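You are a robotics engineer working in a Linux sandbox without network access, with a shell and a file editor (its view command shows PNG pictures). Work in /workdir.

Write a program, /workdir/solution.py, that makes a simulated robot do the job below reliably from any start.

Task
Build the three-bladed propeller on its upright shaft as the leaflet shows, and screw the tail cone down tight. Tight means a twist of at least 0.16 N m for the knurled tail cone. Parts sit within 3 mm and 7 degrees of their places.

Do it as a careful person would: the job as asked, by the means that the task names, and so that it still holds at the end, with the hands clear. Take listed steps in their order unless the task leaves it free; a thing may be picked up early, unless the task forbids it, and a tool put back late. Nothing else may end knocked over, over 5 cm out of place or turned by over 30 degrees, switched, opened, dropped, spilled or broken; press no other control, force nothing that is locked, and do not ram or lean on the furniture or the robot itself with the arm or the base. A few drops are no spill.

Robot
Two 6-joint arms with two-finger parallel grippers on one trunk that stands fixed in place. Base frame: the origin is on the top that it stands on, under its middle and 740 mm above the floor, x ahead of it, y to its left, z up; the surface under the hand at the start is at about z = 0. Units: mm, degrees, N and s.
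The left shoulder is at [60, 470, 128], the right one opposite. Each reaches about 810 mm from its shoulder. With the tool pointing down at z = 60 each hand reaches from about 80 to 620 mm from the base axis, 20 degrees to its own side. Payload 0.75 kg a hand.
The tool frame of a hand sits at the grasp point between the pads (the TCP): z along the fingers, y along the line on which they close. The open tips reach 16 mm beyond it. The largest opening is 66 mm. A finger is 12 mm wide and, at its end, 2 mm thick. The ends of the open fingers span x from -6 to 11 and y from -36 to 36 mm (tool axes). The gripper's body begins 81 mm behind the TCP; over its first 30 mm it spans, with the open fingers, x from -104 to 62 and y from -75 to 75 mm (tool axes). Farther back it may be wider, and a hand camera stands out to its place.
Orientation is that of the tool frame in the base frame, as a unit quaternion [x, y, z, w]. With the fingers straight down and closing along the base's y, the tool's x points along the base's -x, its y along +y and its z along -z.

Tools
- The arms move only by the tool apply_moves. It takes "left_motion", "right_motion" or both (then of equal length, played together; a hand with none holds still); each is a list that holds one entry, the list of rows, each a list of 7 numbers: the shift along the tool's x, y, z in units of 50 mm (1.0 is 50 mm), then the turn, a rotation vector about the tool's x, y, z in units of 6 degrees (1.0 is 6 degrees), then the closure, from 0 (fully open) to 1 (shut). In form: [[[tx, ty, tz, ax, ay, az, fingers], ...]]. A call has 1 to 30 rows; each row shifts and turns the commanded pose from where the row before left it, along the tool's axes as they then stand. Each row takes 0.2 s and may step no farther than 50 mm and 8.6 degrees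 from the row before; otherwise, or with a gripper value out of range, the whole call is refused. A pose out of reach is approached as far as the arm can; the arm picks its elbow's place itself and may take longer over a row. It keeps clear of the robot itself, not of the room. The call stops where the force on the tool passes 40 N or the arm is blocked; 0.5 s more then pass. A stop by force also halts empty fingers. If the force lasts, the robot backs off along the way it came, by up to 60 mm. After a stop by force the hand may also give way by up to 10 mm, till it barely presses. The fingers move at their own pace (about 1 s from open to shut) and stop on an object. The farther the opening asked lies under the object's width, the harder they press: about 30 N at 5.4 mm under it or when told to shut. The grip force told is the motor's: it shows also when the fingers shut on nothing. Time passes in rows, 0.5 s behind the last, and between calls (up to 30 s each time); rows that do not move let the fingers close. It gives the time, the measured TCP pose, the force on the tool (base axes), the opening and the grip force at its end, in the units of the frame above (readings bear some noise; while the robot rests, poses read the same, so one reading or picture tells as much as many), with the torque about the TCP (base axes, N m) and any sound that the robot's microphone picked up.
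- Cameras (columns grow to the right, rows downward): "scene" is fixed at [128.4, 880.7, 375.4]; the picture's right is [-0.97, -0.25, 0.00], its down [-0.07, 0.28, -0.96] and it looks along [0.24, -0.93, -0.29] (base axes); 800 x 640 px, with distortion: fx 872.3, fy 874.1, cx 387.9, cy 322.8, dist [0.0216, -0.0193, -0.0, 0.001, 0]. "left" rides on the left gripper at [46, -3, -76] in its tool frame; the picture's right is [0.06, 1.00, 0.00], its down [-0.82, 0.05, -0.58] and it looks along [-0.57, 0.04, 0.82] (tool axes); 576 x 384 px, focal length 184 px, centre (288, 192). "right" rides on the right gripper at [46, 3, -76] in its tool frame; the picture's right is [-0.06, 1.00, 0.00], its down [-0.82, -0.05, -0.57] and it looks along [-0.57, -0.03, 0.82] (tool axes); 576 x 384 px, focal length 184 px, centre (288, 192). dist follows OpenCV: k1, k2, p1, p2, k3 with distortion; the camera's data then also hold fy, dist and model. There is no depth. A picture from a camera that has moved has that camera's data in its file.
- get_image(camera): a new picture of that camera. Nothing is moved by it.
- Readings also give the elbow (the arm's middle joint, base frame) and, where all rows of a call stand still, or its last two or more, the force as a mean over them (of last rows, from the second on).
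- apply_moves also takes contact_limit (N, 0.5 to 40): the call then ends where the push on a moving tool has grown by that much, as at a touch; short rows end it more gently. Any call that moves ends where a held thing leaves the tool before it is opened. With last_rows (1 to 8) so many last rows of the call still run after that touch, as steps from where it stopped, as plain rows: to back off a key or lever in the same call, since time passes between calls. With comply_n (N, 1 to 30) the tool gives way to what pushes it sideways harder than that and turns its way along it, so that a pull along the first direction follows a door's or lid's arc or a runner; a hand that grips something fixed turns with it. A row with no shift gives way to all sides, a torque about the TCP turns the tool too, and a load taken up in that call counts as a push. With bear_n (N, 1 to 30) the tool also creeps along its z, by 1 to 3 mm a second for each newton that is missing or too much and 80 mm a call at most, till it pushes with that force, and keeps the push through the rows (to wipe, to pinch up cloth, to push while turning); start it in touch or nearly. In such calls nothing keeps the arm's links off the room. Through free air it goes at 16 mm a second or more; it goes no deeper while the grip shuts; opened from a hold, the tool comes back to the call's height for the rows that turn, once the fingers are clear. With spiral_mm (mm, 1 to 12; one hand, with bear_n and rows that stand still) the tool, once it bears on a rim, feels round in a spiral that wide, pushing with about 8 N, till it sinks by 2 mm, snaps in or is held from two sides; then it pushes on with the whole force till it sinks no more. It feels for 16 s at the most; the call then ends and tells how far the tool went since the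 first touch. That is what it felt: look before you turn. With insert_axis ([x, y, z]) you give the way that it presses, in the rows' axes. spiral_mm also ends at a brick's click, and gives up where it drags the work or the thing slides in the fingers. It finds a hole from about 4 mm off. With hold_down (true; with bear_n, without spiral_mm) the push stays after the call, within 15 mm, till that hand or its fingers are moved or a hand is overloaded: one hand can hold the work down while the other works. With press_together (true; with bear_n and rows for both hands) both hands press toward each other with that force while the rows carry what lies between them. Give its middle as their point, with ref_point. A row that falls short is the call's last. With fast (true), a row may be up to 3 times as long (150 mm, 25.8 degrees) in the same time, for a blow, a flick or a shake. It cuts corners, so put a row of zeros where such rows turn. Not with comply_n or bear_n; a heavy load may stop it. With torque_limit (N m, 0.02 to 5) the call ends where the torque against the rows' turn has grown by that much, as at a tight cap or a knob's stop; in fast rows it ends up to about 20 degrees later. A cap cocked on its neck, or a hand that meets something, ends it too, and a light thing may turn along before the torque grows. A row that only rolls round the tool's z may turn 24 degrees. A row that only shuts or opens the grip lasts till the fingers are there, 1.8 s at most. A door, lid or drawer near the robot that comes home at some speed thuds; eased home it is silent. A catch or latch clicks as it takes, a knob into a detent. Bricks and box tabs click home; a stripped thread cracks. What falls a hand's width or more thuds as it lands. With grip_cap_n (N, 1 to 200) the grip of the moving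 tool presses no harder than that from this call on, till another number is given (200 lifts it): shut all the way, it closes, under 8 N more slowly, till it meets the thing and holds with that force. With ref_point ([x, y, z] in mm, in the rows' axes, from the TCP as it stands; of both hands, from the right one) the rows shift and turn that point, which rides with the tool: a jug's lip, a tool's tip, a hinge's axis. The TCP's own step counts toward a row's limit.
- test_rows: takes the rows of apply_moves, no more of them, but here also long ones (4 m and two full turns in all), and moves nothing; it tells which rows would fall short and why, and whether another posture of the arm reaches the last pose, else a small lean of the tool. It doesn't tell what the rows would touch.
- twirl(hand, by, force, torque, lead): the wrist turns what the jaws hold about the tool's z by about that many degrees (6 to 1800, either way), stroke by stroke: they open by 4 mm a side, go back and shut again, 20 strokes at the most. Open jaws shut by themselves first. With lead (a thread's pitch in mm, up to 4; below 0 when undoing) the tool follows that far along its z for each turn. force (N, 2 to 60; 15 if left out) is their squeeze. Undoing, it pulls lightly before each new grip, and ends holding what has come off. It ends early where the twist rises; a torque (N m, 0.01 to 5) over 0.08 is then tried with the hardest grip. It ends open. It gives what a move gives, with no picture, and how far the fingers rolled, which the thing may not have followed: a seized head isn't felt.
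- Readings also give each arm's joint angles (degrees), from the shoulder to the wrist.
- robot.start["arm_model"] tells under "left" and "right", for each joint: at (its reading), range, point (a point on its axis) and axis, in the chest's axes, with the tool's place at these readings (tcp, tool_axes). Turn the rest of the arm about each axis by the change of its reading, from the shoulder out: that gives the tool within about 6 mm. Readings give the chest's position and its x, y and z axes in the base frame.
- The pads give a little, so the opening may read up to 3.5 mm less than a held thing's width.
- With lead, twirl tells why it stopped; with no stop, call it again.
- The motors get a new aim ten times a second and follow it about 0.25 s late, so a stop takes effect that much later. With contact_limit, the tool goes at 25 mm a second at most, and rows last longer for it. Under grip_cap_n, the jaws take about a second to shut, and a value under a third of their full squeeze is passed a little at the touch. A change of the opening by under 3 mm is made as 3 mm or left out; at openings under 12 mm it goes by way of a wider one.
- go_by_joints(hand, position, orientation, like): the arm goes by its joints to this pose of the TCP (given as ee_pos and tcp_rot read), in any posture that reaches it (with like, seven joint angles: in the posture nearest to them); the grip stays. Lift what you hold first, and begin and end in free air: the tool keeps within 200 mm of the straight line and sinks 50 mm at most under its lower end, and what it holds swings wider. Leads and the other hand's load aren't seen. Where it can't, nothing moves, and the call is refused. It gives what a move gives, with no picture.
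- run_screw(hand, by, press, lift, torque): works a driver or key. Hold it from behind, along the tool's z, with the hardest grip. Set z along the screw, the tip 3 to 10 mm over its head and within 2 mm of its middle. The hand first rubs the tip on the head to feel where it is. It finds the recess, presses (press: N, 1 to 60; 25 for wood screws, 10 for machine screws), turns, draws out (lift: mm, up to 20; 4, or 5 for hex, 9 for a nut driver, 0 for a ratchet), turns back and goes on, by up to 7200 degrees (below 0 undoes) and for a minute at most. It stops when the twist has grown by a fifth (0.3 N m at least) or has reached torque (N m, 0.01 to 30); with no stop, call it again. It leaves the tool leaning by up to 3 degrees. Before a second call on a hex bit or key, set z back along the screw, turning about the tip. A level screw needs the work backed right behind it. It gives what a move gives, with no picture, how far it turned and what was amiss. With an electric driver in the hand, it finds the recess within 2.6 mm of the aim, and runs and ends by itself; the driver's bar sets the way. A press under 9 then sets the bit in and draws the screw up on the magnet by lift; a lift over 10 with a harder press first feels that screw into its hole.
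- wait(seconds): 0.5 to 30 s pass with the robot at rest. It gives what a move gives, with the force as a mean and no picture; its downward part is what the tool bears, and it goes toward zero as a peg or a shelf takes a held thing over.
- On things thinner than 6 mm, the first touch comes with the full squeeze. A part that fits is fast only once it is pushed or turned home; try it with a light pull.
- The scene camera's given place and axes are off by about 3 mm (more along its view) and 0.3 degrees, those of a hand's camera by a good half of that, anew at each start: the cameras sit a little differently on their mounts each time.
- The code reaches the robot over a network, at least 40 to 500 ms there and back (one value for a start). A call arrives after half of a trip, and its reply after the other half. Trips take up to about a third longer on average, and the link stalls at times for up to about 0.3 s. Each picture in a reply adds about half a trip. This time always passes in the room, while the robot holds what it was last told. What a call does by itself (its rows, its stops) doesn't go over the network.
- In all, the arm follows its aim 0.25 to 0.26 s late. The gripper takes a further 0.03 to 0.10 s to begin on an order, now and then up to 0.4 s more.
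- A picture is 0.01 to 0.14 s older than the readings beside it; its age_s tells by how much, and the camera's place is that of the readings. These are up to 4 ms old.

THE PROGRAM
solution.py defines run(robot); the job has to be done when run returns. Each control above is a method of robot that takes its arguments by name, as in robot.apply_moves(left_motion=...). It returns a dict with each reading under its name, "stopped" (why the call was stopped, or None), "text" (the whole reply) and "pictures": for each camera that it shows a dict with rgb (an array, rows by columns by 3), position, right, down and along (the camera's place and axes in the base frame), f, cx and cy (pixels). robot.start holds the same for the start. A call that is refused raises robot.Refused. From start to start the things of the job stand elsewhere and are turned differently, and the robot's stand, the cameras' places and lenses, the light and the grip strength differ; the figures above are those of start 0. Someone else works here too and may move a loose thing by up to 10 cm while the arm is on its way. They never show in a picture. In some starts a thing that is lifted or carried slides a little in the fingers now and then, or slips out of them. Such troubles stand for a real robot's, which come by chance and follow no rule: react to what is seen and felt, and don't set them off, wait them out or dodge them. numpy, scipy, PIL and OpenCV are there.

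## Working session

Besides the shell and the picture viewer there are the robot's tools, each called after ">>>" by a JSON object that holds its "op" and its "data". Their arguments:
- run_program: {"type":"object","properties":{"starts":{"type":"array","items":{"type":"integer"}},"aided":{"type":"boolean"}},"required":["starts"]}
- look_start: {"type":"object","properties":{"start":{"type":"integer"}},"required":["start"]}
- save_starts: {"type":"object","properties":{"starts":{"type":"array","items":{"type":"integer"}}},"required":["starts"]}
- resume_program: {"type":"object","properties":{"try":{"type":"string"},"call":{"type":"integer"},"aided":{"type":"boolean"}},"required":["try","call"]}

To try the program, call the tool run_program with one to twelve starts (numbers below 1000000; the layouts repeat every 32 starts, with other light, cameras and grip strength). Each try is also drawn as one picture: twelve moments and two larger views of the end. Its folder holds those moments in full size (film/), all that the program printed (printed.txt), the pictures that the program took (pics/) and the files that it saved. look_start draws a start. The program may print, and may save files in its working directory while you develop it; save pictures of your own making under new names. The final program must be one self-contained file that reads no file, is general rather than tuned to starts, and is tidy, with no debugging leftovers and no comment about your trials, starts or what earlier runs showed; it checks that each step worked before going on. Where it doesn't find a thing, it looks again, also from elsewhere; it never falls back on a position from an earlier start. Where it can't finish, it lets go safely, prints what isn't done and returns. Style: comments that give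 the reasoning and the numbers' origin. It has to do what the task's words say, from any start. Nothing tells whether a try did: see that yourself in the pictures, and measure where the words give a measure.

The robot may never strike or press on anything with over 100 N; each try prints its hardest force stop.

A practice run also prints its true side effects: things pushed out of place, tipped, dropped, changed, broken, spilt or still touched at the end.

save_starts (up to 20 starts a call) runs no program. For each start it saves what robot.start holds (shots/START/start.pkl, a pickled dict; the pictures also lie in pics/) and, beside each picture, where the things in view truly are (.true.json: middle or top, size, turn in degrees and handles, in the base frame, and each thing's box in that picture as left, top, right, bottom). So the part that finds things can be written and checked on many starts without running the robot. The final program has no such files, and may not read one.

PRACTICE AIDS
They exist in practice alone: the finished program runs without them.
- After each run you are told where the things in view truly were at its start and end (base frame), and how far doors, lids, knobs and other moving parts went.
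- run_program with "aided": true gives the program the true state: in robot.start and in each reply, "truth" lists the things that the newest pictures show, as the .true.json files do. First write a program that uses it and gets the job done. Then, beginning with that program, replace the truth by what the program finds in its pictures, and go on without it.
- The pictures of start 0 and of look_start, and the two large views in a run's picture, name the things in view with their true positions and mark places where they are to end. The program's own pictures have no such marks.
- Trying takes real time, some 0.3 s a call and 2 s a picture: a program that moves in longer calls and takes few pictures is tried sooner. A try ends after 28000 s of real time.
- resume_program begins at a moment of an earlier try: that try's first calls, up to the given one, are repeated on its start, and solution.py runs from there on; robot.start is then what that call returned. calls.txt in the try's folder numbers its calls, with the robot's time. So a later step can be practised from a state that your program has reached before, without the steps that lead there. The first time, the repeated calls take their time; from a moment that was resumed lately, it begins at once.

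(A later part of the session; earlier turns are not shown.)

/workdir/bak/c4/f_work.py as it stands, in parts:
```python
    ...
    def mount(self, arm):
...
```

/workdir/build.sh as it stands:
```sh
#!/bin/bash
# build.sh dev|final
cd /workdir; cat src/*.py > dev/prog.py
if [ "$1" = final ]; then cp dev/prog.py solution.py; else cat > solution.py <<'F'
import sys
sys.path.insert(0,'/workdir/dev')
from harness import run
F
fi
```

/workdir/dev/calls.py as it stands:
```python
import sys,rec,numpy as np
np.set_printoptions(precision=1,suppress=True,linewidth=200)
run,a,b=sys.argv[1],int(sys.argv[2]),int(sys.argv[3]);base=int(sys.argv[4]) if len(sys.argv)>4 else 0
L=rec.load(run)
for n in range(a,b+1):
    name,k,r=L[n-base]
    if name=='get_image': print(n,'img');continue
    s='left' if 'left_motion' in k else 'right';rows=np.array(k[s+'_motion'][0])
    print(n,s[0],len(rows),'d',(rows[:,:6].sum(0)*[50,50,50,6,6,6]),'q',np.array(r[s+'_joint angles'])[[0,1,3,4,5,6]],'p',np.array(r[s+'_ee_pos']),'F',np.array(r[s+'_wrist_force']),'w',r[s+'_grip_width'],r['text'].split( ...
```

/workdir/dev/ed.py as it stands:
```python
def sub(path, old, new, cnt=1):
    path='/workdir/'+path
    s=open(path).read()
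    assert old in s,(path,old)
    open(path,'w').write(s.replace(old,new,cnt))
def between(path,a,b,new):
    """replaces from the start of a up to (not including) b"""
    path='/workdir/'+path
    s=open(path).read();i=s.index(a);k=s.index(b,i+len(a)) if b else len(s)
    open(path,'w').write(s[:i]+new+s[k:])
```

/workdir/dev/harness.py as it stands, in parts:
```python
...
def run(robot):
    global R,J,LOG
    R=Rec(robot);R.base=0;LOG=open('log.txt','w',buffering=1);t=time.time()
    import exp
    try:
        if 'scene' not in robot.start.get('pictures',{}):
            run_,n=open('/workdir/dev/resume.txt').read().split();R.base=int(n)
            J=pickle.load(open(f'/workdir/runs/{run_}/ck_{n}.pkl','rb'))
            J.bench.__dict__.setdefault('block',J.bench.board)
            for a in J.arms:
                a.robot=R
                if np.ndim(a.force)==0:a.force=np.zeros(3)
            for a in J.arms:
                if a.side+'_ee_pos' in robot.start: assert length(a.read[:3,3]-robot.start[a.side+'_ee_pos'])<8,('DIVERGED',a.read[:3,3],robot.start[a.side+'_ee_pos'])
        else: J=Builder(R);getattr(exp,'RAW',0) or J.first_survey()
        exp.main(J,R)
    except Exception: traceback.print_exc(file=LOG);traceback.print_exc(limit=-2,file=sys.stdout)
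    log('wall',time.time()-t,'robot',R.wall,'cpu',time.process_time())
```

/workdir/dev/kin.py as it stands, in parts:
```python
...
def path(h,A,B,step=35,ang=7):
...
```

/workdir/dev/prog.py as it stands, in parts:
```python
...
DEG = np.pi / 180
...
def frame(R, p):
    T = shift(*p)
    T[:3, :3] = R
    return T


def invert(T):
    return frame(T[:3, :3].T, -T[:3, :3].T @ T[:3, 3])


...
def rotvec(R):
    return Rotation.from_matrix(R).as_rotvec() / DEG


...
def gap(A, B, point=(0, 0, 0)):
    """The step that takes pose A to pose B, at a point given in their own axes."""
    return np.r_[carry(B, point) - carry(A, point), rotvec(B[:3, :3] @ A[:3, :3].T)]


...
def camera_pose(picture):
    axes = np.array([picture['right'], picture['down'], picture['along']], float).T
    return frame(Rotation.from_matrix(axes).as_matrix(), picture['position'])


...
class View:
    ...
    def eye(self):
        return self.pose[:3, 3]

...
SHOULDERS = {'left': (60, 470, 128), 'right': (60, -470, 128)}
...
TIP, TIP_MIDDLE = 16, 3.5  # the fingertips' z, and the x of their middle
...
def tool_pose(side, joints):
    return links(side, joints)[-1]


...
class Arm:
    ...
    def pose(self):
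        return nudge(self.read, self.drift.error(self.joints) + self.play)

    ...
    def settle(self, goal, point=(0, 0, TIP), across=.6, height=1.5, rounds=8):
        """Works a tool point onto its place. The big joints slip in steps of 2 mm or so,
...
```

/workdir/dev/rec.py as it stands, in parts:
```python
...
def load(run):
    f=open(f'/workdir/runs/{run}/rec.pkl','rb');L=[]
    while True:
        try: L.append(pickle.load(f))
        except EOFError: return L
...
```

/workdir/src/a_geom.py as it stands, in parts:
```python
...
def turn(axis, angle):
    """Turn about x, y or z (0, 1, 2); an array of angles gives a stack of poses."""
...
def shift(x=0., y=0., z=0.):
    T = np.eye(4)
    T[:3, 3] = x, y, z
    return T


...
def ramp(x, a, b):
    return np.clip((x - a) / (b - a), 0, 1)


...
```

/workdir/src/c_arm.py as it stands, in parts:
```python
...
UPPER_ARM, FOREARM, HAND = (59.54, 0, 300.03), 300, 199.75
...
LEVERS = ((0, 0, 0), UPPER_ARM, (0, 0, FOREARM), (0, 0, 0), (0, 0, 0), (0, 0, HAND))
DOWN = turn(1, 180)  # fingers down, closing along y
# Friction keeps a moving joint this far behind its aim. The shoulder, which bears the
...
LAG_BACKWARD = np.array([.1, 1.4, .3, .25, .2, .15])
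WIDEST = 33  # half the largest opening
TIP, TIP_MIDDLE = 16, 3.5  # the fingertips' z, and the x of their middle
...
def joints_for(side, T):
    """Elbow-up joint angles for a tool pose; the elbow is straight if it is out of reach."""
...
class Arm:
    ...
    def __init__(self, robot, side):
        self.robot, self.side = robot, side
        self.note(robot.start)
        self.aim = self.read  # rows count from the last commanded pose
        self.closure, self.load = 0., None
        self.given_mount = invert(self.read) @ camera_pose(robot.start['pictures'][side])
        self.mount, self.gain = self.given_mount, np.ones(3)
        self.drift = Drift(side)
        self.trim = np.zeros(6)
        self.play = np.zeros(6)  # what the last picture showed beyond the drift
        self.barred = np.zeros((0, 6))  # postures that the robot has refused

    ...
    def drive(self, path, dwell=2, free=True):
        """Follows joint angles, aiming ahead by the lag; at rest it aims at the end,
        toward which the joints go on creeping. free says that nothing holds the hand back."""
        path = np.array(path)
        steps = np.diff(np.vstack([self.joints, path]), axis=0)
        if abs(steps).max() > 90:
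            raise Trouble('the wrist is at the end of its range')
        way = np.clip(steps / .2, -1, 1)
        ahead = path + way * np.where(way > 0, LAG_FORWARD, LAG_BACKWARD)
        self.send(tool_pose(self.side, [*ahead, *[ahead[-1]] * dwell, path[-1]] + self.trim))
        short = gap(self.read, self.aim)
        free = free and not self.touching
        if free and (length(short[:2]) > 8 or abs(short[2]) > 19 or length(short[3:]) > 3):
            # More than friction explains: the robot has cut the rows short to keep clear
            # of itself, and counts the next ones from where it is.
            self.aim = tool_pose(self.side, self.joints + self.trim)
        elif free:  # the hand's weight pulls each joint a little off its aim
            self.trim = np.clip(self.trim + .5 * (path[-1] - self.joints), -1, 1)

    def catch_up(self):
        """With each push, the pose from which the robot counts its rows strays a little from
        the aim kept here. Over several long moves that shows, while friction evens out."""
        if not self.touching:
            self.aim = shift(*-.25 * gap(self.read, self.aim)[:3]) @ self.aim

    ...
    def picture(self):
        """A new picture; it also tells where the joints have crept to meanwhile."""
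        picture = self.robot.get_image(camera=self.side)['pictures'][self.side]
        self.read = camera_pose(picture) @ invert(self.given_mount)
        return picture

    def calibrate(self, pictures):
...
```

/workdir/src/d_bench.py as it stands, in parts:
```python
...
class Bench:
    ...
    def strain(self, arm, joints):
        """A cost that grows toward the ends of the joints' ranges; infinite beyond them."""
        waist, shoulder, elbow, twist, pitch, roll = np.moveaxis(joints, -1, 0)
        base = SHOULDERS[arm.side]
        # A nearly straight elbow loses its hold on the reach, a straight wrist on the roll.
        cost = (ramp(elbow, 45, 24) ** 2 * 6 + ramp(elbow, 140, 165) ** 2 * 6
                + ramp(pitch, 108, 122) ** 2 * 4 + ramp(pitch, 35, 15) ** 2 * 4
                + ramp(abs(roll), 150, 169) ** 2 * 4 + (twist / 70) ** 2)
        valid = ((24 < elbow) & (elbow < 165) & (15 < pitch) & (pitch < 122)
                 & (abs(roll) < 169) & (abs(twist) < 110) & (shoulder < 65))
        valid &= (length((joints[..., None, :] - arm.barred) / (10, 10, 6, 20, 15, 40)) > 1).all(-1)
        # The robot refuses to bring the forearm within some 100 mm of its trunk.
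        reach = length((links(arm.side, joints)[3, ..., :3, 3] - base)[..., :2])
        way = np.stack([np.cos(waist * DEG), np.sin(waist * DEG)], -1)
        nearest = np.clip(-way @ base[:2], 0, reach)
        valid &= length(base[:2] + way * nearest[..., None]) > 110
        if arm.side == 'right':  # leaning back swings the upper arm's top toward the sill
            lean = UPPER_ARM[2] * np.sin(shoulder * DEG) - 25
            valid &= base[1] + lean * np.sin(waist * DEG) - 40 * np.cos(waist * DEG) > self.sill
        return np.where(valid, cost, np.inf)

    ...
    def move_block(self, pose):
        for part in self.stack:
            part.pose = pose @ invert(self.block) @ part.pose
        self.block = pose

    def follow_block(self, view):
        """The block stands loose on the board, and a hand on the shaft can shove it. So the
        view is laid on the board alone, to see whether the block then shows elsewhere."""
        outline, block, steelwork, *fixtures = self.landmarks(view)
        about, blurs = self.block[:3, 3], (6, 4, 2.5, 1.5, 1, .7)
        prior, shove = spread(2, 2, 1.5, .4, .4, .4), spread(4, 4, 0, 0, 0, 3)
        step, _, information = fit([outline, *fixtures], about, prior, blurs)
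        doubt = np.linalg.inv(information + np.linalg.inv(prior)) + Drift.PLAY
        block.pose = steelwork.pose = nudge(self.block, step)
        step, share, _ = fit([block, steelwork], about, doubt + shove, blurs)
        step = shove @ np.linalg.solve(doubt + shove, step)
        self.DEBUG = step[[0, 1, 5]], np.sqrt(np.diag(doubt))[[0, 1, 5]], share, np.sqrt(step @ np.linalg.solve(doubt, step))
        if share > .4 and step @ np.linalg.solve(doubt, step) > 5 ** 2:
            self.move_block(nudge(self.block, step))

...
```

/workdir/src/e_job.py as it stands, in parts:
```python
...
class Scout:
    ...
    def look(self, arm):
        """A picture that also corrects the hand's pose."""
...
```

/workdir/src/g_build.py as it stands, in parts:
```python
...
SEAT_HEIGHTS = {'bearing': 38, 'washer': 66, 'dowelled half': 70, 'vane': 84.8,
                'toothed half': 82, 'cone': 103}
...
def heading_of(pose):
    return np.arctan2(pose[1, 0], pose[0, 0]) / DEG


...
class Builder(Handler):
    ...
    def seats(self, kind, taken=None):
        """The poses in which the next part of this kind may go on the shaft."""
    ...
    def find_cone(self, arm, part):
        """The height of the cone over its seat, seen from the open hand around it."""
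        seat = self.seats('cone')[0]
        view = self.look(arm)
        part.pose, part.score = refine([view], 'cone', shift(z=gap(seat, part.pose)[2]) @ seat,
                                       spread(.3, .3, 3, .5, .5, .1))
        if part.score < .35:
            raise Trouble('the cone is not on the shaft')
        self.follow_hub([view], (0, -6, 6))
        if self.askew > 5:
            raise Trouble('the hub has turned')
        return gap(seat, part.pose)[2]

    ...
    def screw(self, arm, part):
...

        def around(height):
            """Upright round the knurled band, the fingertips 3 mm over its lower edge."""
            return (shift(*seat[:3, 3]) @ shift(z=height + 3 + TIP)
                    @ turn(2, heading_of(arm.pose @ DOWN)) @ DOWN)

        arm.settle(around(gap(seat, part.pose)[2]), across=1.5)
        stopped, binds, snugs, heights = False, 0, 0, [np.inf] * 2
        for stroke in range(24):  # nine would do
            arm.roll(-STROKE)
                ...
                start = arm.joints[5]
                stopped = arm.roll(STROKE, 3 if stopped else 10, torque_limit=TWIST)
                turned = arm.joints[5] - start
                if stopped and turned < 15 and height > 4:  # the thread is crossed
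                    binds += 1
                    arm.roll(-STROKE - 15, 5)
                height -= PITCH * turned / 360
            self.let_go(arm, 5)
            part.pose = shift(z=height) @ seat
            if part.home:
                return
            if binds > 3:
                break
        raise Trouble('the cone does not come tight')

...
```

```bash
cd /workdir/dev && python - <<'E'
import rec,numpy as np,glob
from prog import *
np.set_printoptions(precision=2,suppress=True,linewidth=200)
rd=lambda r,s:frame(Rotation.from_quat(r[s+'_tcp_rot']).as_matrix(),r[s+'_ee_pos'])
L=rec.load('033_start87')
for n in (0,325,326):
    r=L[n][2];print(n,L[n][0],list(r.keys()),{k:[(a,b) for a,b in p.items() if a!='rgb'] for k,p in r.get('pictures',{}).items() if k=='right'})
print(L[326][2]['text'])
for f in sorted(glob.glob('/workdir/runs/033_start8*')):
    import pickle
    r=pickle.load(open(f+'/rec.pkl','rb'))[2]
    for s in SHOULDERS:
        gm=invert(rd(r,s))@camera_pose(r['pictures'][s]);q=np.array(r[s+'_joint angles'])[[0,1,3,4,5,6]];q[0]*=-1 if s=='left' else 1
        print(f[-2:],s[0],gm[:3,3],rotvec(gm[:3,:3]),'fk-read',gap(rd(r,s),tool_pose(s,q)))
E
```

```text
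0 start ['stopped', 'text', 'time_s', 'left_ee_pos', 'left_tcp_rot', 'left_wrist_force', 'left_torque', 'left_grip_width', 'left_grasp_force', 'left_joint angles', 'left_elbow', 'right_ee_pos', 'right_tcp_rot', 'right_wrist_force', 'right_torque', 'right_grip_width', 'right_grasp_force', 'right_joint angles', 'right_elbow', 'chest position', 'chest axes', 'pictures', 'arm_model'] {'right': [('position', array([ 290.1, -105.4,  309.6])), ('right', array([ 0.06,  1.  , -0.01])), ('down', array([ 0.82, -0.04,  0.57])), ('along', array([ 0.57, -0.04, -0.82])), ('f', 183.8), ('cx', 288.0), ('cy', 192.0), ('age_s', 0.025)]}
325 apply_moves ['stopped', 'text', 'time_s', 'left_ee_pos', 'left_tcp_rot', 'left_wrist_force', 'left_torque', 'left_grip_width', 'left_grasp_force', 'left_joint angles', 'left_elbow', 'right_ee_pos', 'right_tcp_rot', 'right_wrist_force', 'right_torque', 'right_grip_width', 'right_grasp_force', 'right_joint angles', 'right_elbow', "right joints allow a turn about the tool's z of", 'chest position', 'chest axes', 'pictures'] {}
326 get_image ['stopped', 'text', 'taken', 'pictures'] {'right': [('position', array([338.6,   5.6, 189.3])), ('right', array([-0.62, -0.79, -0.01])), ('down', array([-0.62,  0.48,  0.61])), ('along', array([-0.48,  0.38, -0.79])), ('f', 183.8), ('cx', 288.0), ('cy', 192.0), ('age_s', 0.037)]}
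taken
80 l [ 45.6   -3.24 -75.16] [-28.04 -26.5   83.57] fk-read [ -0.09  -0.83  -0.41  -0.55   0.24 -28.09]
80 r [ 47.07   2.16 -77.36] [-26.93 -28.5   90.16] fk-read [ 0.38 -0.15 -0.02  0.01  0.03  0.01]
81 l [ 47.15  -2.9  -75.44] [-28.07 -26.42  83.57] fk-read [ -0.05  -0.18   0.24  -0.63   0.71 -98.3 ]
81 r [ 46.71   3.12 -76.66] [-26.87 -28.55  90.15] fk-read [ 0.12 -0.42  0.25 -0.   -0.06 -0.01]
82 l [ 45.7   -3.74 -75.28] [-28.18 -26.49  83.57] fk-read [   0.06    0.08    0.06   -0.82    0.97 -100.98]
82 r [ 47.02   2.58 -76.95] [-26.87 -28.61  90.16] fk-read [-0.35  0.29  0.15 -0.03  0.05  0.12]
83 l [ 45.5   -2.94 -75.37] [-28.13 -26.4   83.65] fk-read [   0.45    0.32   -0.11   -0.82    1.13 -105.38]
83 r [ 46.81   2.43 -76.84] [-26.92 -28.62  90.26] fk-read [-0.05  0.25 -0.43 -0.06 -0.    0.01]
84 l [ 46.8   -3.85 -75.27] [-28.15 -26.35  83.7 ] fk-read [   0.33   -0.23   -0.05   -0.82    1.1  -102.09]
84 r [ 47.1    2.97 -76.75] [-26.89 -28.42  90.19] fk-read [-0.3  -0.26 -0.44 -0.05  0.19  0.1 ]
85 l [ 45.6   -2.44 -75.07] [-28.08 -26.51  83.59] fk-read [ -0.01  -0.04  -0.26  -0.82   1.08 -99.98]
85 r [ 46.21   2.01 -77.26] [-26.86 -28.6   90.28] fk-read [ 0.3  -0.05  0.17  0.03 -0.02 -0.03]
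86 l [ 46.66  -1.75 -75.45] [-27.96 -26.5   83.66] fk-read [  0.1    0.12   0.05  -0.54   0.29 -41.8 ]
86 r [ 45.58   3.05 -77.35] [-26.87 -28.48  90.22] fk-read [-0.18  0.14 -0.14  0.01  0.13  0.12]
87 l [ 46.85  -3.89 -75.45] [-28.07 -26.25  83.55] fk-read [ -0.24  -0.26  -0.06  -0.63   0.94 -99.28]
87 r [ 47.15   3.38 -76.75] [-26.9  -28.49  90.16] fk-read [-0.27 -0.32 -0.02 -0.02  0.02 -0.01]
88 l [ 46.5   -3.4  -75.24] [-28.04 -26.56  83.57] fk-read [ -0.71  -0.83  -0.4   -0.65   0.67 -80.1 ]
88 r [ 47.11   2.92 -76.96] [-26.87 -28.6   90.18] fk-read [-0.52  0.03 -0.4  -0.1   0.14  0.11]
89 l [ 46.8   -2.4  -75.35] [-28.13 -26.38  83.59] fk-read [   0.22    0.09   -0.66   -0.62    0.98 -100.67]
89 r [ 45.66   2.97 -76.95] [-26.88 -28.43  90.16] fk-read [-0.25 -0.38  0.41 -0.01  0.04  0.09]
```

```bash
cd /workdir/dev && python - <<'E'
import rec,numpy as np,glob,pickle
from prog import *
np.set_printoptions(precision=3,suppress=True,linewidth=200)
rd=lambda r,s:frame(Rotation.from_quat(r[s+'_tcp_rot']).as_matrix(),r[s+'_ee_pos'])
L=rec.load('033_start87')
print(L[0][2]['pictures']['right']['right'],L[0][2]['pictures']['right']['position'],L[0][2]['right_tcp_rot'],L[0][2]['right_ee_pos'])
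# idle arm's readings
for n in range(0,26):
    name,k,r=L[n]
    if name!='get_image': print(n,list(k)[:1],r['right_ee_pos'],r['right_tcp_rot'],r['right_joint angles'],'|',r['left_ee_pos'])
    else: print(n,'img',k,r['pictures'][k['camera']]['position'])
for n in range(300,345):
    name,k,r=L[n]
    if name!='get_image': print(n,r['left_ee_pos'],r['left_joint angles'],r['time_s'])
E
```

```text
[ 0.057  0.998 -0.008] [ 290.1 -105.4  309.6] [-0.001, 1.0, -0.004, -0.003] [336.8, -109.3, 232.6]
0 [] [336.8, -109.3, 232.6] [-0.001, 1.0, -0.004, -0.003] [52.5, 20.2, 0.0, 61.5, 0.0, 98.9, 52.4] | [305.7, 179.8, 286.6]
1 ['right_motion'] [445.3, -402.6, 228.2] [0.001, 1.0, 0.006, -0.002] [9.6, 6.2, 0.0, 82.2, 0.7, 91.7, 9.6] | [305.6, 179.5, 286.9]
2 ['left_motion'] [445.0, -402.5, 227.8] [0.001, 1.0, 0.006, -0.003] [9.6, 6.2, 0.0, 82.3, 0.7, 91.7, 9.6] | [418.5, 268.7, 202.3]
3 img {'camera': 'left'} [359.3 265.6 268.3]
4 ['left_motion'] [444.9, -402.4, 227.6] [0.0, 1.0, 0.005, -0.003] [9.6, 6.2, 0.0, 82.4, 0.7, 91.7, 9.6] | [421.5, 81.9, 200.7]
5 img {'camera': 'left'} [362.2  78.1 266.8]
6 ['left_motion'] [444.8, -402.4, 227.5] [0.0, 1.0, 0.005, -0.003] [9.6, 6.2, 0.0, 82.4, 0.7, 91.7, 9.6] | [329.8, 68.1, 197.2]
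7 img {'camera': 'left'} [282.8  63.8 272.1]
8 ['left_motion'] [444.7, -402.4, 227.4] [0.0, 1.0, 0.005, -0.003] [9.6, 6.2, 0.0, 82.4, 0.7, 91.6, 9.6] | [249.4, 59.4, 198.6]
9 img {'camera': 'left'} [231.3  55.4 285. ]
10 ['left_motion'] [444.7, -402.3, 227.3] [0.0, 1.0, 0.005, -0.003] [9.6, 6.2, 0.0, 82.5, 0.7, 91.6, 9.6] | [291.2, 221.9, 200.0]
11 img {'camera': 'left'} [284.8 218.9 287.8]
12 ['left_motion'] [444.6, -402.3, 227.3] [0.0, 1.0, 0.005, -0.003] [9.6, 6.2, 0.0, 82.5, 0.7, 91.6, 9.6] | [358.2, 270.2, 200.6]
13 img {'camera': 'left'} [317.8 267.4 279.6]
14 ['left_motion'] [444.6, -402.2, 227.2] [0.0, 1.0, 0.005, -0.003] [9.6, 6.2, 0.0, 82.5, 0.7, 91.6, 9.6] | [443.6, 402.4, 228.2]
15 ['right_motion'] [417.0, -272.8, 204.8] [0.0, 0.996, 0.003, 0.09] [31.4, 3.4, 0.0, 90.9, -5.2, 76.8, 32.1] | [443.9, 402.5, 228.4]
16 img {'camera': 'right'} [ 357.  -269.8  272.3]
17 ['right_motion'] [419.1, -79.5, 198.3] [0.001, 0.996, -0.003, 0.088] [50.4, 32.7, 0.0, 48.4, -8.0, 92.7, 49.7] | [444.1, 402.6, 228.6]
18 img {'camera': 'right'} [359.4 -75.5 266. ]
19 ['right_motion'] [329.2, -65.5, 193.3] [-0.002, 1.0, -0.004, 0.001] [56.5, 26.8, 0.0, 58.5, -0.3, 95.1, 56.2] | [444.2, 402.6, 228.8]
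20 img {'camera': 'right'} [282.  -61.4 270.5]
21 ['right_motion'] [251.5, -59.3, 203.8] [0.001, 0.986, 0.002, -0.17] [57.8, 26.0, 0.0, 60.1, 17.1, 103.8, 60.5] | [444.3, 402.7, 228.8]
22 img {'camera': 'right'} [232.4 -56.4 291.9]
23 ['right_motion'] [288.1, -221.0, 204.1] [-0.001, 0.971, 0.005, -0.238] [37.6, 9.2, 0.0, 87.2, 17.4, 105.2, 38.8] | [444.4, 402.7, 228.8]
24 img {'camera': 'right'} [ 281.8 -218.8  294.1]
25 ['right_motion'] [360.6, -271.5, 199.8] [0.0, 0.999, 0.002, -0.044] [31.8, 3.1, 0.0, 91.8, 2.9, 89.3, 31.7] | [444.5, 402.8, 228.8]
300 [443.0, 404.0, 226.2] [9.3, 6.0, 0.0, 82.9, 0.9, 91.7, 9.2] 450.9
302 [443.0, 404.1, 226.2] [9.3, 6.0, 0.0, 82.9, 0.9, 91.7, 9.2] 453.1Traceback (most recent call last):
  File "<stdin>", line 14, in <module>
KeyError: 'left_ee_pos'
```

```bash
cd /workdir/dev && cat > t_read.py <<'E'
import sys,rec,glob,numpy as np
from prog import *
np.set_printoptions(precision=2,suppress=True,linewidth=200)
rd=lambda r,s:frame(Rotation.from_quat(r[s+'_tcp_rot']).as_matrix(),r[s+'_ee_pos'])
for f in sorted(f.split('/')[-1] for r in sys.argv[1:] for f in glob.glob(f'/workdir/runs/{r}*')):
    L=rec.load(f)
    for s in SHOULDERS:
        last=L[0][2];A=[];B=[];M=[]
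        for n,(name,k,r) in enumerate(L):
            if name=='apply_moves': last=r
            if n==0 or name=='get_image' and k['camera']==s:
                T=rd(last,s);P=camera_pose(r['pictures'][s]);M.append((invert(T)@P)[:3,3])
                A.append(np.c_[np.eye(3),T[:3,:3].T])
        A=np.array(A);M=np.array(M)
        x=np.linalg.lstsq(A.reshape(-1,6),M.ravel(),rcond=None)[0]
        print(f[-2:],s[0],len(M),'first',M[0],'mean',M.mean(0),'sd',M.std(0),'tool',x[:3],'base',x[3:],'res',(M-A@x).std(0))
E
python t_read.py 033_start8
```

```text
80 l 138 first [ 45.6   -3.24 -75.16] mean [ 45.74  -2.74 -75.23] sd [0.5  0.58 0.22] tool [ 46.47  -2.79 -76.03] base [ 0.83 -0.57 -0.83] res [0.15 0.2  0.16]
80 r 40 first [ 47.07   2.16 -77.36] mean [ 46.85   2.66 -77.15] sd [0.67 0.46 0.26] tool [ 46.42   2.84 -76.14] base [-0.62 -0.6   1.08] res [0.17 0.15 0.14]
81 l 85 first [ 47.15  -2.9  -75.44] mean [ 46.67  -3.18 -75.47] sd [0.29 0.39 0.15] tool [ 46.44  -2.8  -76.33] base [-0.57 -0.25 -0.85] res [0.16 0.17 0.15]
81 r 52 first [ 46.71   3.12 -76.66] mean [ 46.43   2.91 -76.66] sd [0.53 0.43 0.25] tool [ 46.48   2.79 -75.99] base [-0.14  0.5   0.8 ] res [0.13 0.18 0.17]
82 l 74 first [ 45.7   -3.74 -75.28] mean [ 46.15  -2.54 -75.29] sd [0.29 0.62 0.22] tool [ 46.44  -2.76 -76.13] base [ 0.53 -0.61 -0.79] res [0.13 0.18 0.2 ]
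82 r 75 first [ 47.02   2.58 -76.95] mean [ 46.3    3.07 -77.  ] sd [0.56 0.42 0.23] tool [ 46.44   2.71 -76.19] base [-0.66 -0.4   0.8 ] res [0.16 0.22 0.19]
83 l 128 first [ 45.5   -2.94 -75.37] mean [ 46.18  -2.57 -75.5 ] sd [0.54 0.44 0.3 ] tool [ 46.42  -2.79 -76.02] base [ 0.69 -0.05 -0.59] res [0.18 0.18 0.23]
83 r 147 first [ 46.81   2.43 -76.84] mean [ 46.5    2.43 -76.85] sd [0.4  0.42 0.2 ] tool [ 46.44   2.8  -76.08] base [-0.15 -0.61  0.78] res [0.18 0.21 0.19]
84 l 91 first [ 46.8   -3.85 -75.27] mean [ 46.25  -3.25 -75.38] sd [0.38 0.36 0.26] tool [ 46.43  -2.8  -76.03] base [-0.24 -0.67 -0.62] res [0.19 0.19 0.19]
84 r 101 first [ 47.1    2.97 -76.75] mean [ 46.23   2.9  -76.81] sd [0.51 0.45 0.21] tool [ 46.43   2.75 -75.96] base [-0.56  0.28  0.9 ] res [0.19 0.19 0.19]
85 l 96 first [ 45.6   -2.44 -75.07] mean [ 46.26  -2.36 -75.42] sd [0.68 0.62 0.37] tool [ 46.44  -2.77 -76.09] base [ 0.89  0.27 -0.8 ] res [0.17 0.18 0.22]
85 r 94 first [ 46.21   2.01 -77.26] mean [ 46.27   2.47 -77.16] sd [0.53 0.48 0.19] tool [ 46.47   2.76 -76.21] base [ 0.12 -0.78  0.92] res [0.16 0.21 0.17]
86 l 160 first [ 46.66  -1.75 -75.45] mean [ 46.81  -2.7  -75.22] sd [0.64 0.72 0.25] tool [ 46.48  -2.8  -76.01] base [-0.36  0.9  -0.83] res [0.18 0.18 0.21]
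86 r 13 first [ 45.58   3.05 -77.35] mean [ 45.81   2.99 -77.13] sd [0.32 0.14 0.18] tool [ 46.19  -0.43 -76.02] base [0.49 3.41 1.1 ] res [0.17 0.14 0.15]
87 l 107 first [ 46.85  -3.89 -75.45] mean [ 46.36  -2.72 -75.26] sd [0.56 0.74 0.22] tool [ 46.45  -2.8  -75.99] base [-0.47 -0.78 -0.73] res [0.16 0.18 0.18]
87 r 96 first [ 47.15   3.38 -76.75] mean [ 46.11   2.7  -76.98] sd [0.73 0.59 0.23] tool [ 46.43   2.79 -76.06] base [-0.62  0.55  1.06] res [0.17 0.18 0.16]
88 l 111 first [ 46.5   -3.4  -75.24] mean [ 46.37  -3.1  -75.37] sd [0.64 0.37 0.19] tool [ 46.49  -2.79 -76.14] base [ 0.09 -0.78 -0.76] res [0.19 0.2  0.17]
88 r 32 first [ 47.11   2.92 -76.96] mean [ 46.47   2.62 -76.93] sd [0.62 0.46 0.28] tool [ 46.45   2.78 -76.18] base [-0.7   0.07  0.8 ] res [0.18 0.21 0.21]
89 l 74 first [ 46.8   -2.4  -75.35] mean [ 46.78  -2.42 -75.48] sd [0.6  0.37 0.21] tool [ 46.47  -2.75 -76.12] base [-0.39  0.6  -0.75] res [0.16 0.16 0.19]
89 r 98 first [ 45.66   2.97 -76.95] mean [ 46.31   2.63 -76.93] sd [0.54 0.42 0.23] tool [ 46.45   2.75 -76.12] base [0.64 0.28 0.81] res [0.15 0.16 0.18]
```

```bash
cd /workdir/dev && cat > t_read.py <<'E'
import sys,rec,glob,numpy as np,pickle
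from prog import *
np.set_printoptions(precision=2,suppress=True,linewidth=220)
rd=lambda r,s:frame(Rotation.from_quat(r[s+'_tcp_rot']).as_matrix(),r[s+'_ee_pos'])
out={'left':[],'right':[]}
for f in sorted(f.split('/')[-1] for r in sys.argv[1:] for f in glob.glob(f'/workdir/runs/{r}*')):
    L=rec.load(f)
    ck=sorted(glob.glob(f'/workdir/runs/{f}/ck_*.pkl'))
    j=pickle.load(open(ck[0],'rb'))
    for s,arm in zip(SHOULDERS,j.arms):
        last=L[0][2];A=[];M=[];W=[];R0=None
        for n,(name,k,r) in enumerate(L):
            if name=='apply_moves': last=r
            if n==0 or name=='get_image' and k['camera']==s:
                T=rd(last,s);P=camera_pose(r['pictures'][s]);m=invert(T)@P;M.append(m[:3,3])
                R0=Rotation.from_rotvec(np.array([-28.08,-26.45,83.6] if s=='left' else [-26.88,-28.52,90.18])*DEG).as_matrix()
                W.append(rotvec(m[:3,:3]@R0.T))
                A.append(np.c_[np.eye(3),T[:3,:3].T])
        if len(A)<40: continue
        A=np.array(A);M=np.array(M);W=np.array(W)
        x=np.linalg.lstsq(A.reshape(-1,6),M.ravel(),rcond=None)[0]
        w=np.linalg.lstsq(A.reshape(-1,6),W.ravel(),rcond=None)[0]
        out[s].append(np.r_[x,w,(W-A@w).std(0),arm.mount[:3,3],rotvec(arm.mount[:3,:3]@R0.T),M[0]])
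for s in out:
    a=np.array(out[s]);print(s,len(a))
    for name,i in (('m',0),('b',3),('rot tool',6),('rot base',9),('rot res',12),('true mount',15),('true rot',18),('first',21)): print('  ',name,a[:,i:i+3].mean(0),a[:,i:i+3].std(0))
    print('  corr true~first',[np.corrcoef(a[:,15+i],a[:,21+i])[0,1].round(2) for i in range(3)])
E
time python t_read.py 033_ 031_ 029_ 028_
```

```text
left 48
   m [ 46.44  -2.79 -76.09] [0.02 0.04 0.07]
   b [ 0.04 -0.07 -0.76] [0.51 0.66 0.1 ]
   rot tool [-0.01  0.    0.02] [0.01 0.01 0.03]
   rot base [ 0.01 -0.    0.01] [0.05 0.05 0.05]
   rot res [0.05 0.05 0.07] [0.01 0.01 0.03]
   true mount [ 46.68  -2.92 -75.66] [1.45 0.92 1.87]
   true rot [-0.05 -0.1  -0.05] [0.07 0.06 0.09]
   first [ 46.35  -2.89 -75.33] [0.56 0.68 0.19]
  corr true~first [np.float64(-0.19), np.float64(-0.19), np.float64(0.13)]
right 34
   m [ 46.45   2.76 -76.1 ] [0.03 0.03 0.1 ]
   b [-0.07  0.08  0.92] [0.58 0.47 0.18]
   rot tool [0.   0.   0.02] [0.01 0.01 0.03]
   rot base [ 0.02 -0.    0.02] [0.04 0.05 0.05]
   rot res [0.05 0.05 0.1 ] [0.01 0.01 0.04]
   true mount [ 46.85   2.84 -75.41] [1.26 0.97 2.14]
   true rot [ 0.03 -0.09  0.07] [0.06 0.06 0.08]
   first [ 46.5    2.83 -77.04] [0.63 0.51 0.24]
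  corr true~first [np.float64(0.04), np.float64(-0.1), np.float64(-0.03)]
real	0m5.756s
user	0m3.586s
sys	0m1.630s
```

```bash
cd /workdir/dev && python calls.py 033_start83 491 526 | cut -c1-150; python t_short.py 033 031 && python - <<'E'
import pickle,numpy as np
np.set_printoptions(precision=2,suppress=True,linewidth=220)
o=pickle.load(open('/tmp/short.pkl','rb'))
q=np.array([r[4] for r in o]);d=np.array([r[8] for r in o]);mv=np.array([r[3] for r in o]);F=np.array([r[6] for r in o])
ok=(abs(d).max(1)<8)
for a,b in ((20,30),(30,35),(35,40),(40,50),(50,60),(60,80),(80,130)):
    m=ok&(q[:,2]>a)&(q[:,2]<=b)&(mv<6);print(a,b,m.sum(),'elbow lag pct',np.percentile(d[m,2],[1,10,50,90,99]) if m.any() else '', 'sh',np.percentile(d[m,1],[1,10,50,90,99]) if m.any() else '')
E
```

```text
491 l 13 d [ -6.1   4.2 -57.4  -5.9  -4.8   0.5] q [ 58.8  13.2  94.6   3.6  65.8 -52.9] p [274.9  92.6 116.6] F [ 2.9 -4.4  0.9] w 30.4 
492 l 29 d [ -82.4  -34.   -20.3   -6.7   -1.4 -177.2] q [ 61.   46.7  30.6   4.  101.5 128.3] p [318.  -22.6 157.3] F [-11.8  23.1  -8.3] w 30.4 
493 img
494 l 6 d [  1.9  -0.8   1.    0.8   1.1 -20.1] q [ 61.   45.7  34.5   4.6  97.6 148.3] p [317.4 -26.8 146.6] F [ 2.1 -4.1  0.4] w 30.4 
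495 img
496 l 4 d [-1.8 -0.7  5.7 -0.3 -0.2 -0.3] q [ 60.7  45.7  35.4   4.7  97.4 148.4] p [318.6 -24.5 142.5] F [-7.8 14.5 -7. ] w 30.4 
497 l 5 d [ 0.7 -0.4  2.8 -0.1 -0.1 -0. ] q [ 60.7  45.7  34.7   4.7  97.6 148.4] p [319.  -25.6 146.4] F [-12.1  21.3  -6.5] w 30.4 
498 l 5 d [ 0.8 -0.4  0.4  0.   0.  -0. ] q [ 60.8  46.5  33.7   4.8  98.1 148.4] p [319.1 -26.7 143.1] F [-9.7 18.  -7.2] w 30.4 
499 l 5 d [ 0.3 -0.2 -0.6 -0.1 -0.3  0. ] q [ 60.8  47.2  33.    4.7  98.4 148.8] p [319.6 -27.1 140.3] F [  6.9 -11.2   4.1] w 30.4 
500 l 5 d [-0.3  0.2  0.2 -0.1 -0.2  0.1] q [ 60.8  47.1  32.4   4.6  99.  148.7] p [319.5 -26.9 144.2] F [ 3.4 -5.7  2.7] w 30.4 
501 l 5 d [ 0.4 -0.1 -0.3 -0.  -0.1  0.1] q [ 60.8  47.5  31.    4.6 100.  148.6] p [319.3 -26.9 147.5] F [-12.8  21.9  -7.6] w 30.4 
502 l 5 d [-0.  -0.  -0.3 -0.1 -0.3  0. ] q [ 60.8  48.8  29.1   4.7 101.1 148.6] p [319.8 -28.  144.9] F [0.  0.  0.9] w 30.4 
503 l 5 d [ 0.  -0.3  0.1 -0.2 -0.5  0. ] q [ 60.8  50.4  26.7   4.6 102.5 148.6] p [320.4 -29.  141. ] F [  7.4 -12.4   5.3] w 30.4 
504 l 5 d [ 0.1 -0.4  0.2 -0.3 -0.5  0.1] q [ 60.9  50.7  24.5   4.6 104.4 148.7] p [319.4 -27.6 149.3] F [-11.   20.2  -6.3] w 30.4 
505 img
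506 l 5 d [-1.9  1.2  0.3  1.2  2.3 -0.2] q [ 60.9  45.3  37.2   4.7  95.5 148.2] p [318.1 -26.4 136.4] F [ 4.6 -7.8 -0.9] w 30.4 
507 l 5 d [-0.8  0.3 -1.5  0.1  0.  -0.1] q [ 60.8  45.3  36.2   4.6  96.  148.5] p [319.1 -27.2 142.3] F [  7.4 -14.2   6. ] w 30.4 
508 l 5 d [-0.6  0.1  1.3 -0.2 -0.4 -0. ] q [ 60.8  45.3  35.2   4.6  97.3 148.5] p [318.3 -25.2 146.7] F [-11.8  21.   -8. ] w 30.4 
509 l 5 d [ 0.8 -0.5  0.7  0.   0.   0. ] q [ 60.8  45.9  34.7   4.7  97.3 148.5] p [319.4 -26.9 144.4] F [ 2.2 -4.7  2.7] w 30.4 
510 l 5 d [ 0.2  0.1 -1.  -0.1 -0.2  0. ] q [ 60.8  45.9  34.    4.7  98.  148.5] p [318.9 -26.1 147.3] F [-11.6  21.5  -7. ] w 30.4 
511 l 5 d [-0.1 -0.   1.5 -0.1 -0.2  0. ] q [ 60.8  46.4  33.1   4.7  98.7 148.5] p [319.1 -26.  147.2] F [-12.6  21.9  -7.5] w 30.4 
512 l 5 d [ 0.2  0.1 -0.6 -0.1 -0.2  0. ] q [ 60.8  47.   32.6   4.7  99.  148.5] p [319.2 -26.5 144.6] F [-0.7  0.6  1.5] w 30.4 
513 l 5 d [-0.  -0.   0.6 -0.1 -0.1 -0. ] q [ 60.8  47.   32.    4.5  99.4 148.5] p [319.8 -26.2 146.7] F [-7.9 15.6 -3.7] w 30.4 
514 l 5 d [ 0.1  0.3  0.6 -0.2 -0.2  0. ] q [ 60.8  47.9  30.7   4.8 100.3 148.5] p [319.  -27.1 145.5] F [-10.9  21.7  -6.9] w 30.4 
515 img
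516 l 5 d [-0.1 -0.3 -2.4 -0.1 -0.6  0.1] q [ 60.8  49.8  28.3   4.4 101.9 148.5] p [320.4 -27.3 139.3] F [  5.6 -10.4   3.2] w 30.4 
517 l 5 d [ 0.2  0.1  0.1 -0.2 -0.2  0. ] q [ 60.8  49.8  26.    4.7 103.5 148.5] p [319.4 -27.3 150.4] F [-2.6  5.7  0.9] w 30.4 
518 l 5 d [-0.2 -0.2 -0.9 -0.  -0.3  0. ] q [ 60.8  51.4  24.    4.3 104.6 149. ] p [321.  -27.7 144.9] F [ 3.6 -8.   2.9] w 30.4 
519 l 5 d [ 0.3  0.   0.3 -0.3 -0.4  0.3] q [ 60.8  52.6  20.9   4.7 106.6 148.7] p [319.8 -27.9 149. ] F [-9.8 17.4 -4.6] w 30.4 
520 l 5 d [-0.2 -0.4 -0.5 -0.1 -0.5  0.2] q [ 60.9  55.6  17.5   4.3 108.6 148.7] p [321.3 -27.8 136.7] F [ 3.7 -6.6  5.6] w 30.4 
521 l 5 d [ 0.  -0.1  0.9 -0.3 -0.4  0.2] q [ 60.9  56.2  13.6   4.5 111.  148.8] p [320.  -27.4 150.4] F [-1.3  3.7  2. ] w 30.4 
522 l 5 d [-0.6 -0.4 -1.1  0.1 -0.3  0.3] q [ 60.9  57.9  12.2   4.2 112.4 148.4] p [319.6 -25.1 139.8] F [ 0.9 -1.1  1.6] w 30.4 
523 l 5 d [-0.1 -0.1  0.9 -0.1 -0.1 -0.1] q [ 60.9  57.   14.    4.2 111.5 148.3] p [319.6 -25.  140.1] F [-3.6  5.7 -0.5] w 30.4 
524 img
525 l 4 d [ 0.5  1.4 -1.1  1.8  2.5 -0.9] q [ 61.1  48.3  32.    3.9  99.8 148.4] p [318.  -25.5 134. ] F [ 12.1 -22.6   9.9] w 30.4 
526 l 5 d [-0.4  0.3  0.5  0.   0.  -0. ] q [ 61.2  48.1  32.6   3.8  99.4 148.8] p [318.  -25.6 133.7] F [ 11.1 -21.4  11.5] w 30.4 
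20 30 18 elbow lag pct [-2.19 -1.83 -0.55  3.01  6.82] sh [-3.46 -2.01 -0.04  1.2   1.31]
30 35 35 elbow lag pct [-4.1  -1.95 -0.83  0.71  2.79] sh [-1.53 -0.81  0.28  1.05  1.27]
35 40 153 elbow lag pct [-2.09 -0.9  -0.23  1.28  1.95] sh [-1.28 -0.99 -0.32  0.95  2.48]
40 50 858 elbow lag pct [-2.96 -0.96  0.18  1.19  1.88] sh [-1.43 -1.02 -0.15  0.92  2.14]
50 60 1748 elbow lag pct [-2.08 -0.85  0.06  0.73  1.35] sh [-1.47 -0.87 -0.16  0.63  1.76]
60 80 2279 elbow lag pct [-0.88 -0.45  0.1   0.78  1.38] sh [-1.41 -0.81 -0.16  0.64  1.8 ]
80 130 1673 elbow lag pct [-0.92 -0.53 -0.06  0.44  0.9 ] sh [-0.98 -0.4   0.22  0.76  1.68]
```

```bash
cd /workdir && cat > /tmp/e2.py <<'E'
import sys;sys.path.insert(0,'/workdir/dev')
from ed import *
f='src/d_bench.py'
between(f,"        self.DEBUG =","            self.move_block(nudge","""        # Mere misfits reach 7 times their doubt; a shove of 2 mm and 2 degrees gives 16.
        if share > .4 and step @ np.linalg.solve(doubt, step) > 10 ** 2:
""")
sub(f,"ramp(elbow, 45, 24) ** 2 * 6 +","ramp(elbow, 50, 24) ** 2 * 12 +")
f='src/c_arm.py'
sub(f,"""DOWN = turn(1, 180)""","""CAMERAS = {'left': (46.45, -2.78, -76.1), 'right': (46.45, 2.78, -76.1)}  # in tool axes
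DOWN = turn(1, 180)""")
sub(f,"""        self.given_mount = invert(self.read) @ camera_pose(robot.start['pictures'][side])
""","""        # The place told with each picture is off by a millimetre that is fixed in base axes.
        told = camera_pose(robot.start['pictures'][side])
        self.given_mount = frame(self.read[:3, :3].T @ told[:3, :3], CAMERAS[side])
        self.told_error = gap(self.read @ self.given_mount, told)[:3]
""")
sub(f,"""        picture = self.robot.get_image(camera=self.side)['pictures'][self.side]
        self.read = camera_pose(picture) @ invert(self.given_mount)
        return picture
""","""        picture = self.robot.get_image(camera=self.side)['pictures'][self.side]
        self.read = shift(*-self.told_error) @ camera_pose(picture) @ invert(self.given_mount)
        return picture | {'read': self.read}
""")
sub(f,"""        read = camera_pose(picture) @ invert(self.given_mount)
        joints = joints_for(self.side, read)
""","""        read = picture['read']
        joints = joints_for(self.side, read)
""")
sub(f,"""            self.trim = np.clip(self.trim + .5 * (path[-1] - self.joints), -1, 1)
""","""            self.trim = np.clip(self.trim + .5 * (path[-1] - self.joints), -1, 1)
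            # Near full stretch, an aim that has strayed by 2 mm is degrees of the elbow.
            aim = joints_for(self.side, self.aim)
            lag = aim[2] - self.joints[2]
            self.aim = tool_pose(self.side, aim - (lag - np.clip(lag, -1, 1)) * FOLD)
""")
sub(f,"""WIDEST = 33""","""FOLD = np.array([0, -.5, 1, 0, -.5, 0])  # draws the hand straight toward the shoulder
WIDEST = 33""")
sub(f,"gap(self.read, self.aim)[:3]) @ self.aim","gap(self.read, self.aim, (0, 0, -HAND))[:3]) @ self.aim")
f='dev/harness.py'
sub(f,"                a.robot=R\n","                a.robot=R;a.__dict__.setdefault('told_error',np.zeros(3))\n")
E
python /tmp/e2.py && ./build.sh dev && awk 'length>100{print FILENAME": "FNR}' src/*.py; python -c "import sys;sys.path.insert(0,'dev');import prog"
```

```text
(no output)
```

```bash
cd /workdir && cat > /tmp/e3.py <<'E'
import sys;sys.path.insert(0,'/workdir/dev')
from ed import *
f='src/g_build.py'
sub(f,"""        seat = self.seats('cone')[0]
        view = self.look(arm)
""","""        view = self.look(arm)
        seat = self.seats('cone')[0]
""")
sub(f,"""        seat = self.seats('cone')[0]

        def around(height):
            \"\"\"Upright round the knurled band, the fingertips 3 mm over its lower edge.\"\"\"
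            return (shift(*seat[:3, 3]) @ shift(z=height + 3 + TIP)
                    @ turn(2, heading_of(arm.pose @ DOWN)) @ DOWN)

        arm.settle(around(gap(seat, part.pose)[2]), across=1.5)
""","""
        def around(height):
            \"\"\"Upright round the knurled band, the fingertips 3 mm over its lower edge.\"\"\"
            return (shift(*self.bench.block[:2, 3], SEAT_HEIGHTS['cone'] + height + 3 + TIP)
                    @ turn(2, heading_of(arm.pose @ DOWN)) @ DOWN)

        arm.settle(around(part.pose[2, 3] - SEAT_HEIGHTS['cone']), across=1.5)
""")
sub(f,"            part.pose = shift(z=height) @ seat\n","            part.pose = shift(z=height) @ self.seats('cone')[0]\n")
E
python /tmp/e3.py && ./build.sh dev && grep -n "def screw" -A14 src/g_build.py
```

```text
282:    def screw(self, arm, part):
283-        """Turns the cone down, stroke by stroke, and then tight."""
284-
285-        def around(height):
286-            """Upright round the knurled band, the fingertips 3 mm over its lower edge."""
287-            return (shift(*self.bench.block[:2, 3], SEAT_HEIGHTS['cone'] + height + 3 + TIP)
288-                    @ turn(2, heading_of(arm.pose @ DOWN)) @ DOWN)
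289-
290-        arm.settle(around(part.pose[2, 3] - SEAT_HEIGHTS['cone']), across=1.5)
291-        stopped, binds, snugs, heights = False, 0, 0, [np.inf] * 2
292-        for stroke in range(24):  # nine would do
293-            arm.roll(-STROKE)
294-            height = self.find_cone(arm, part)
295-            heights.append(height)
296-            arm.settle(around(height), across=.9, height=1.2, rounds=4)
```

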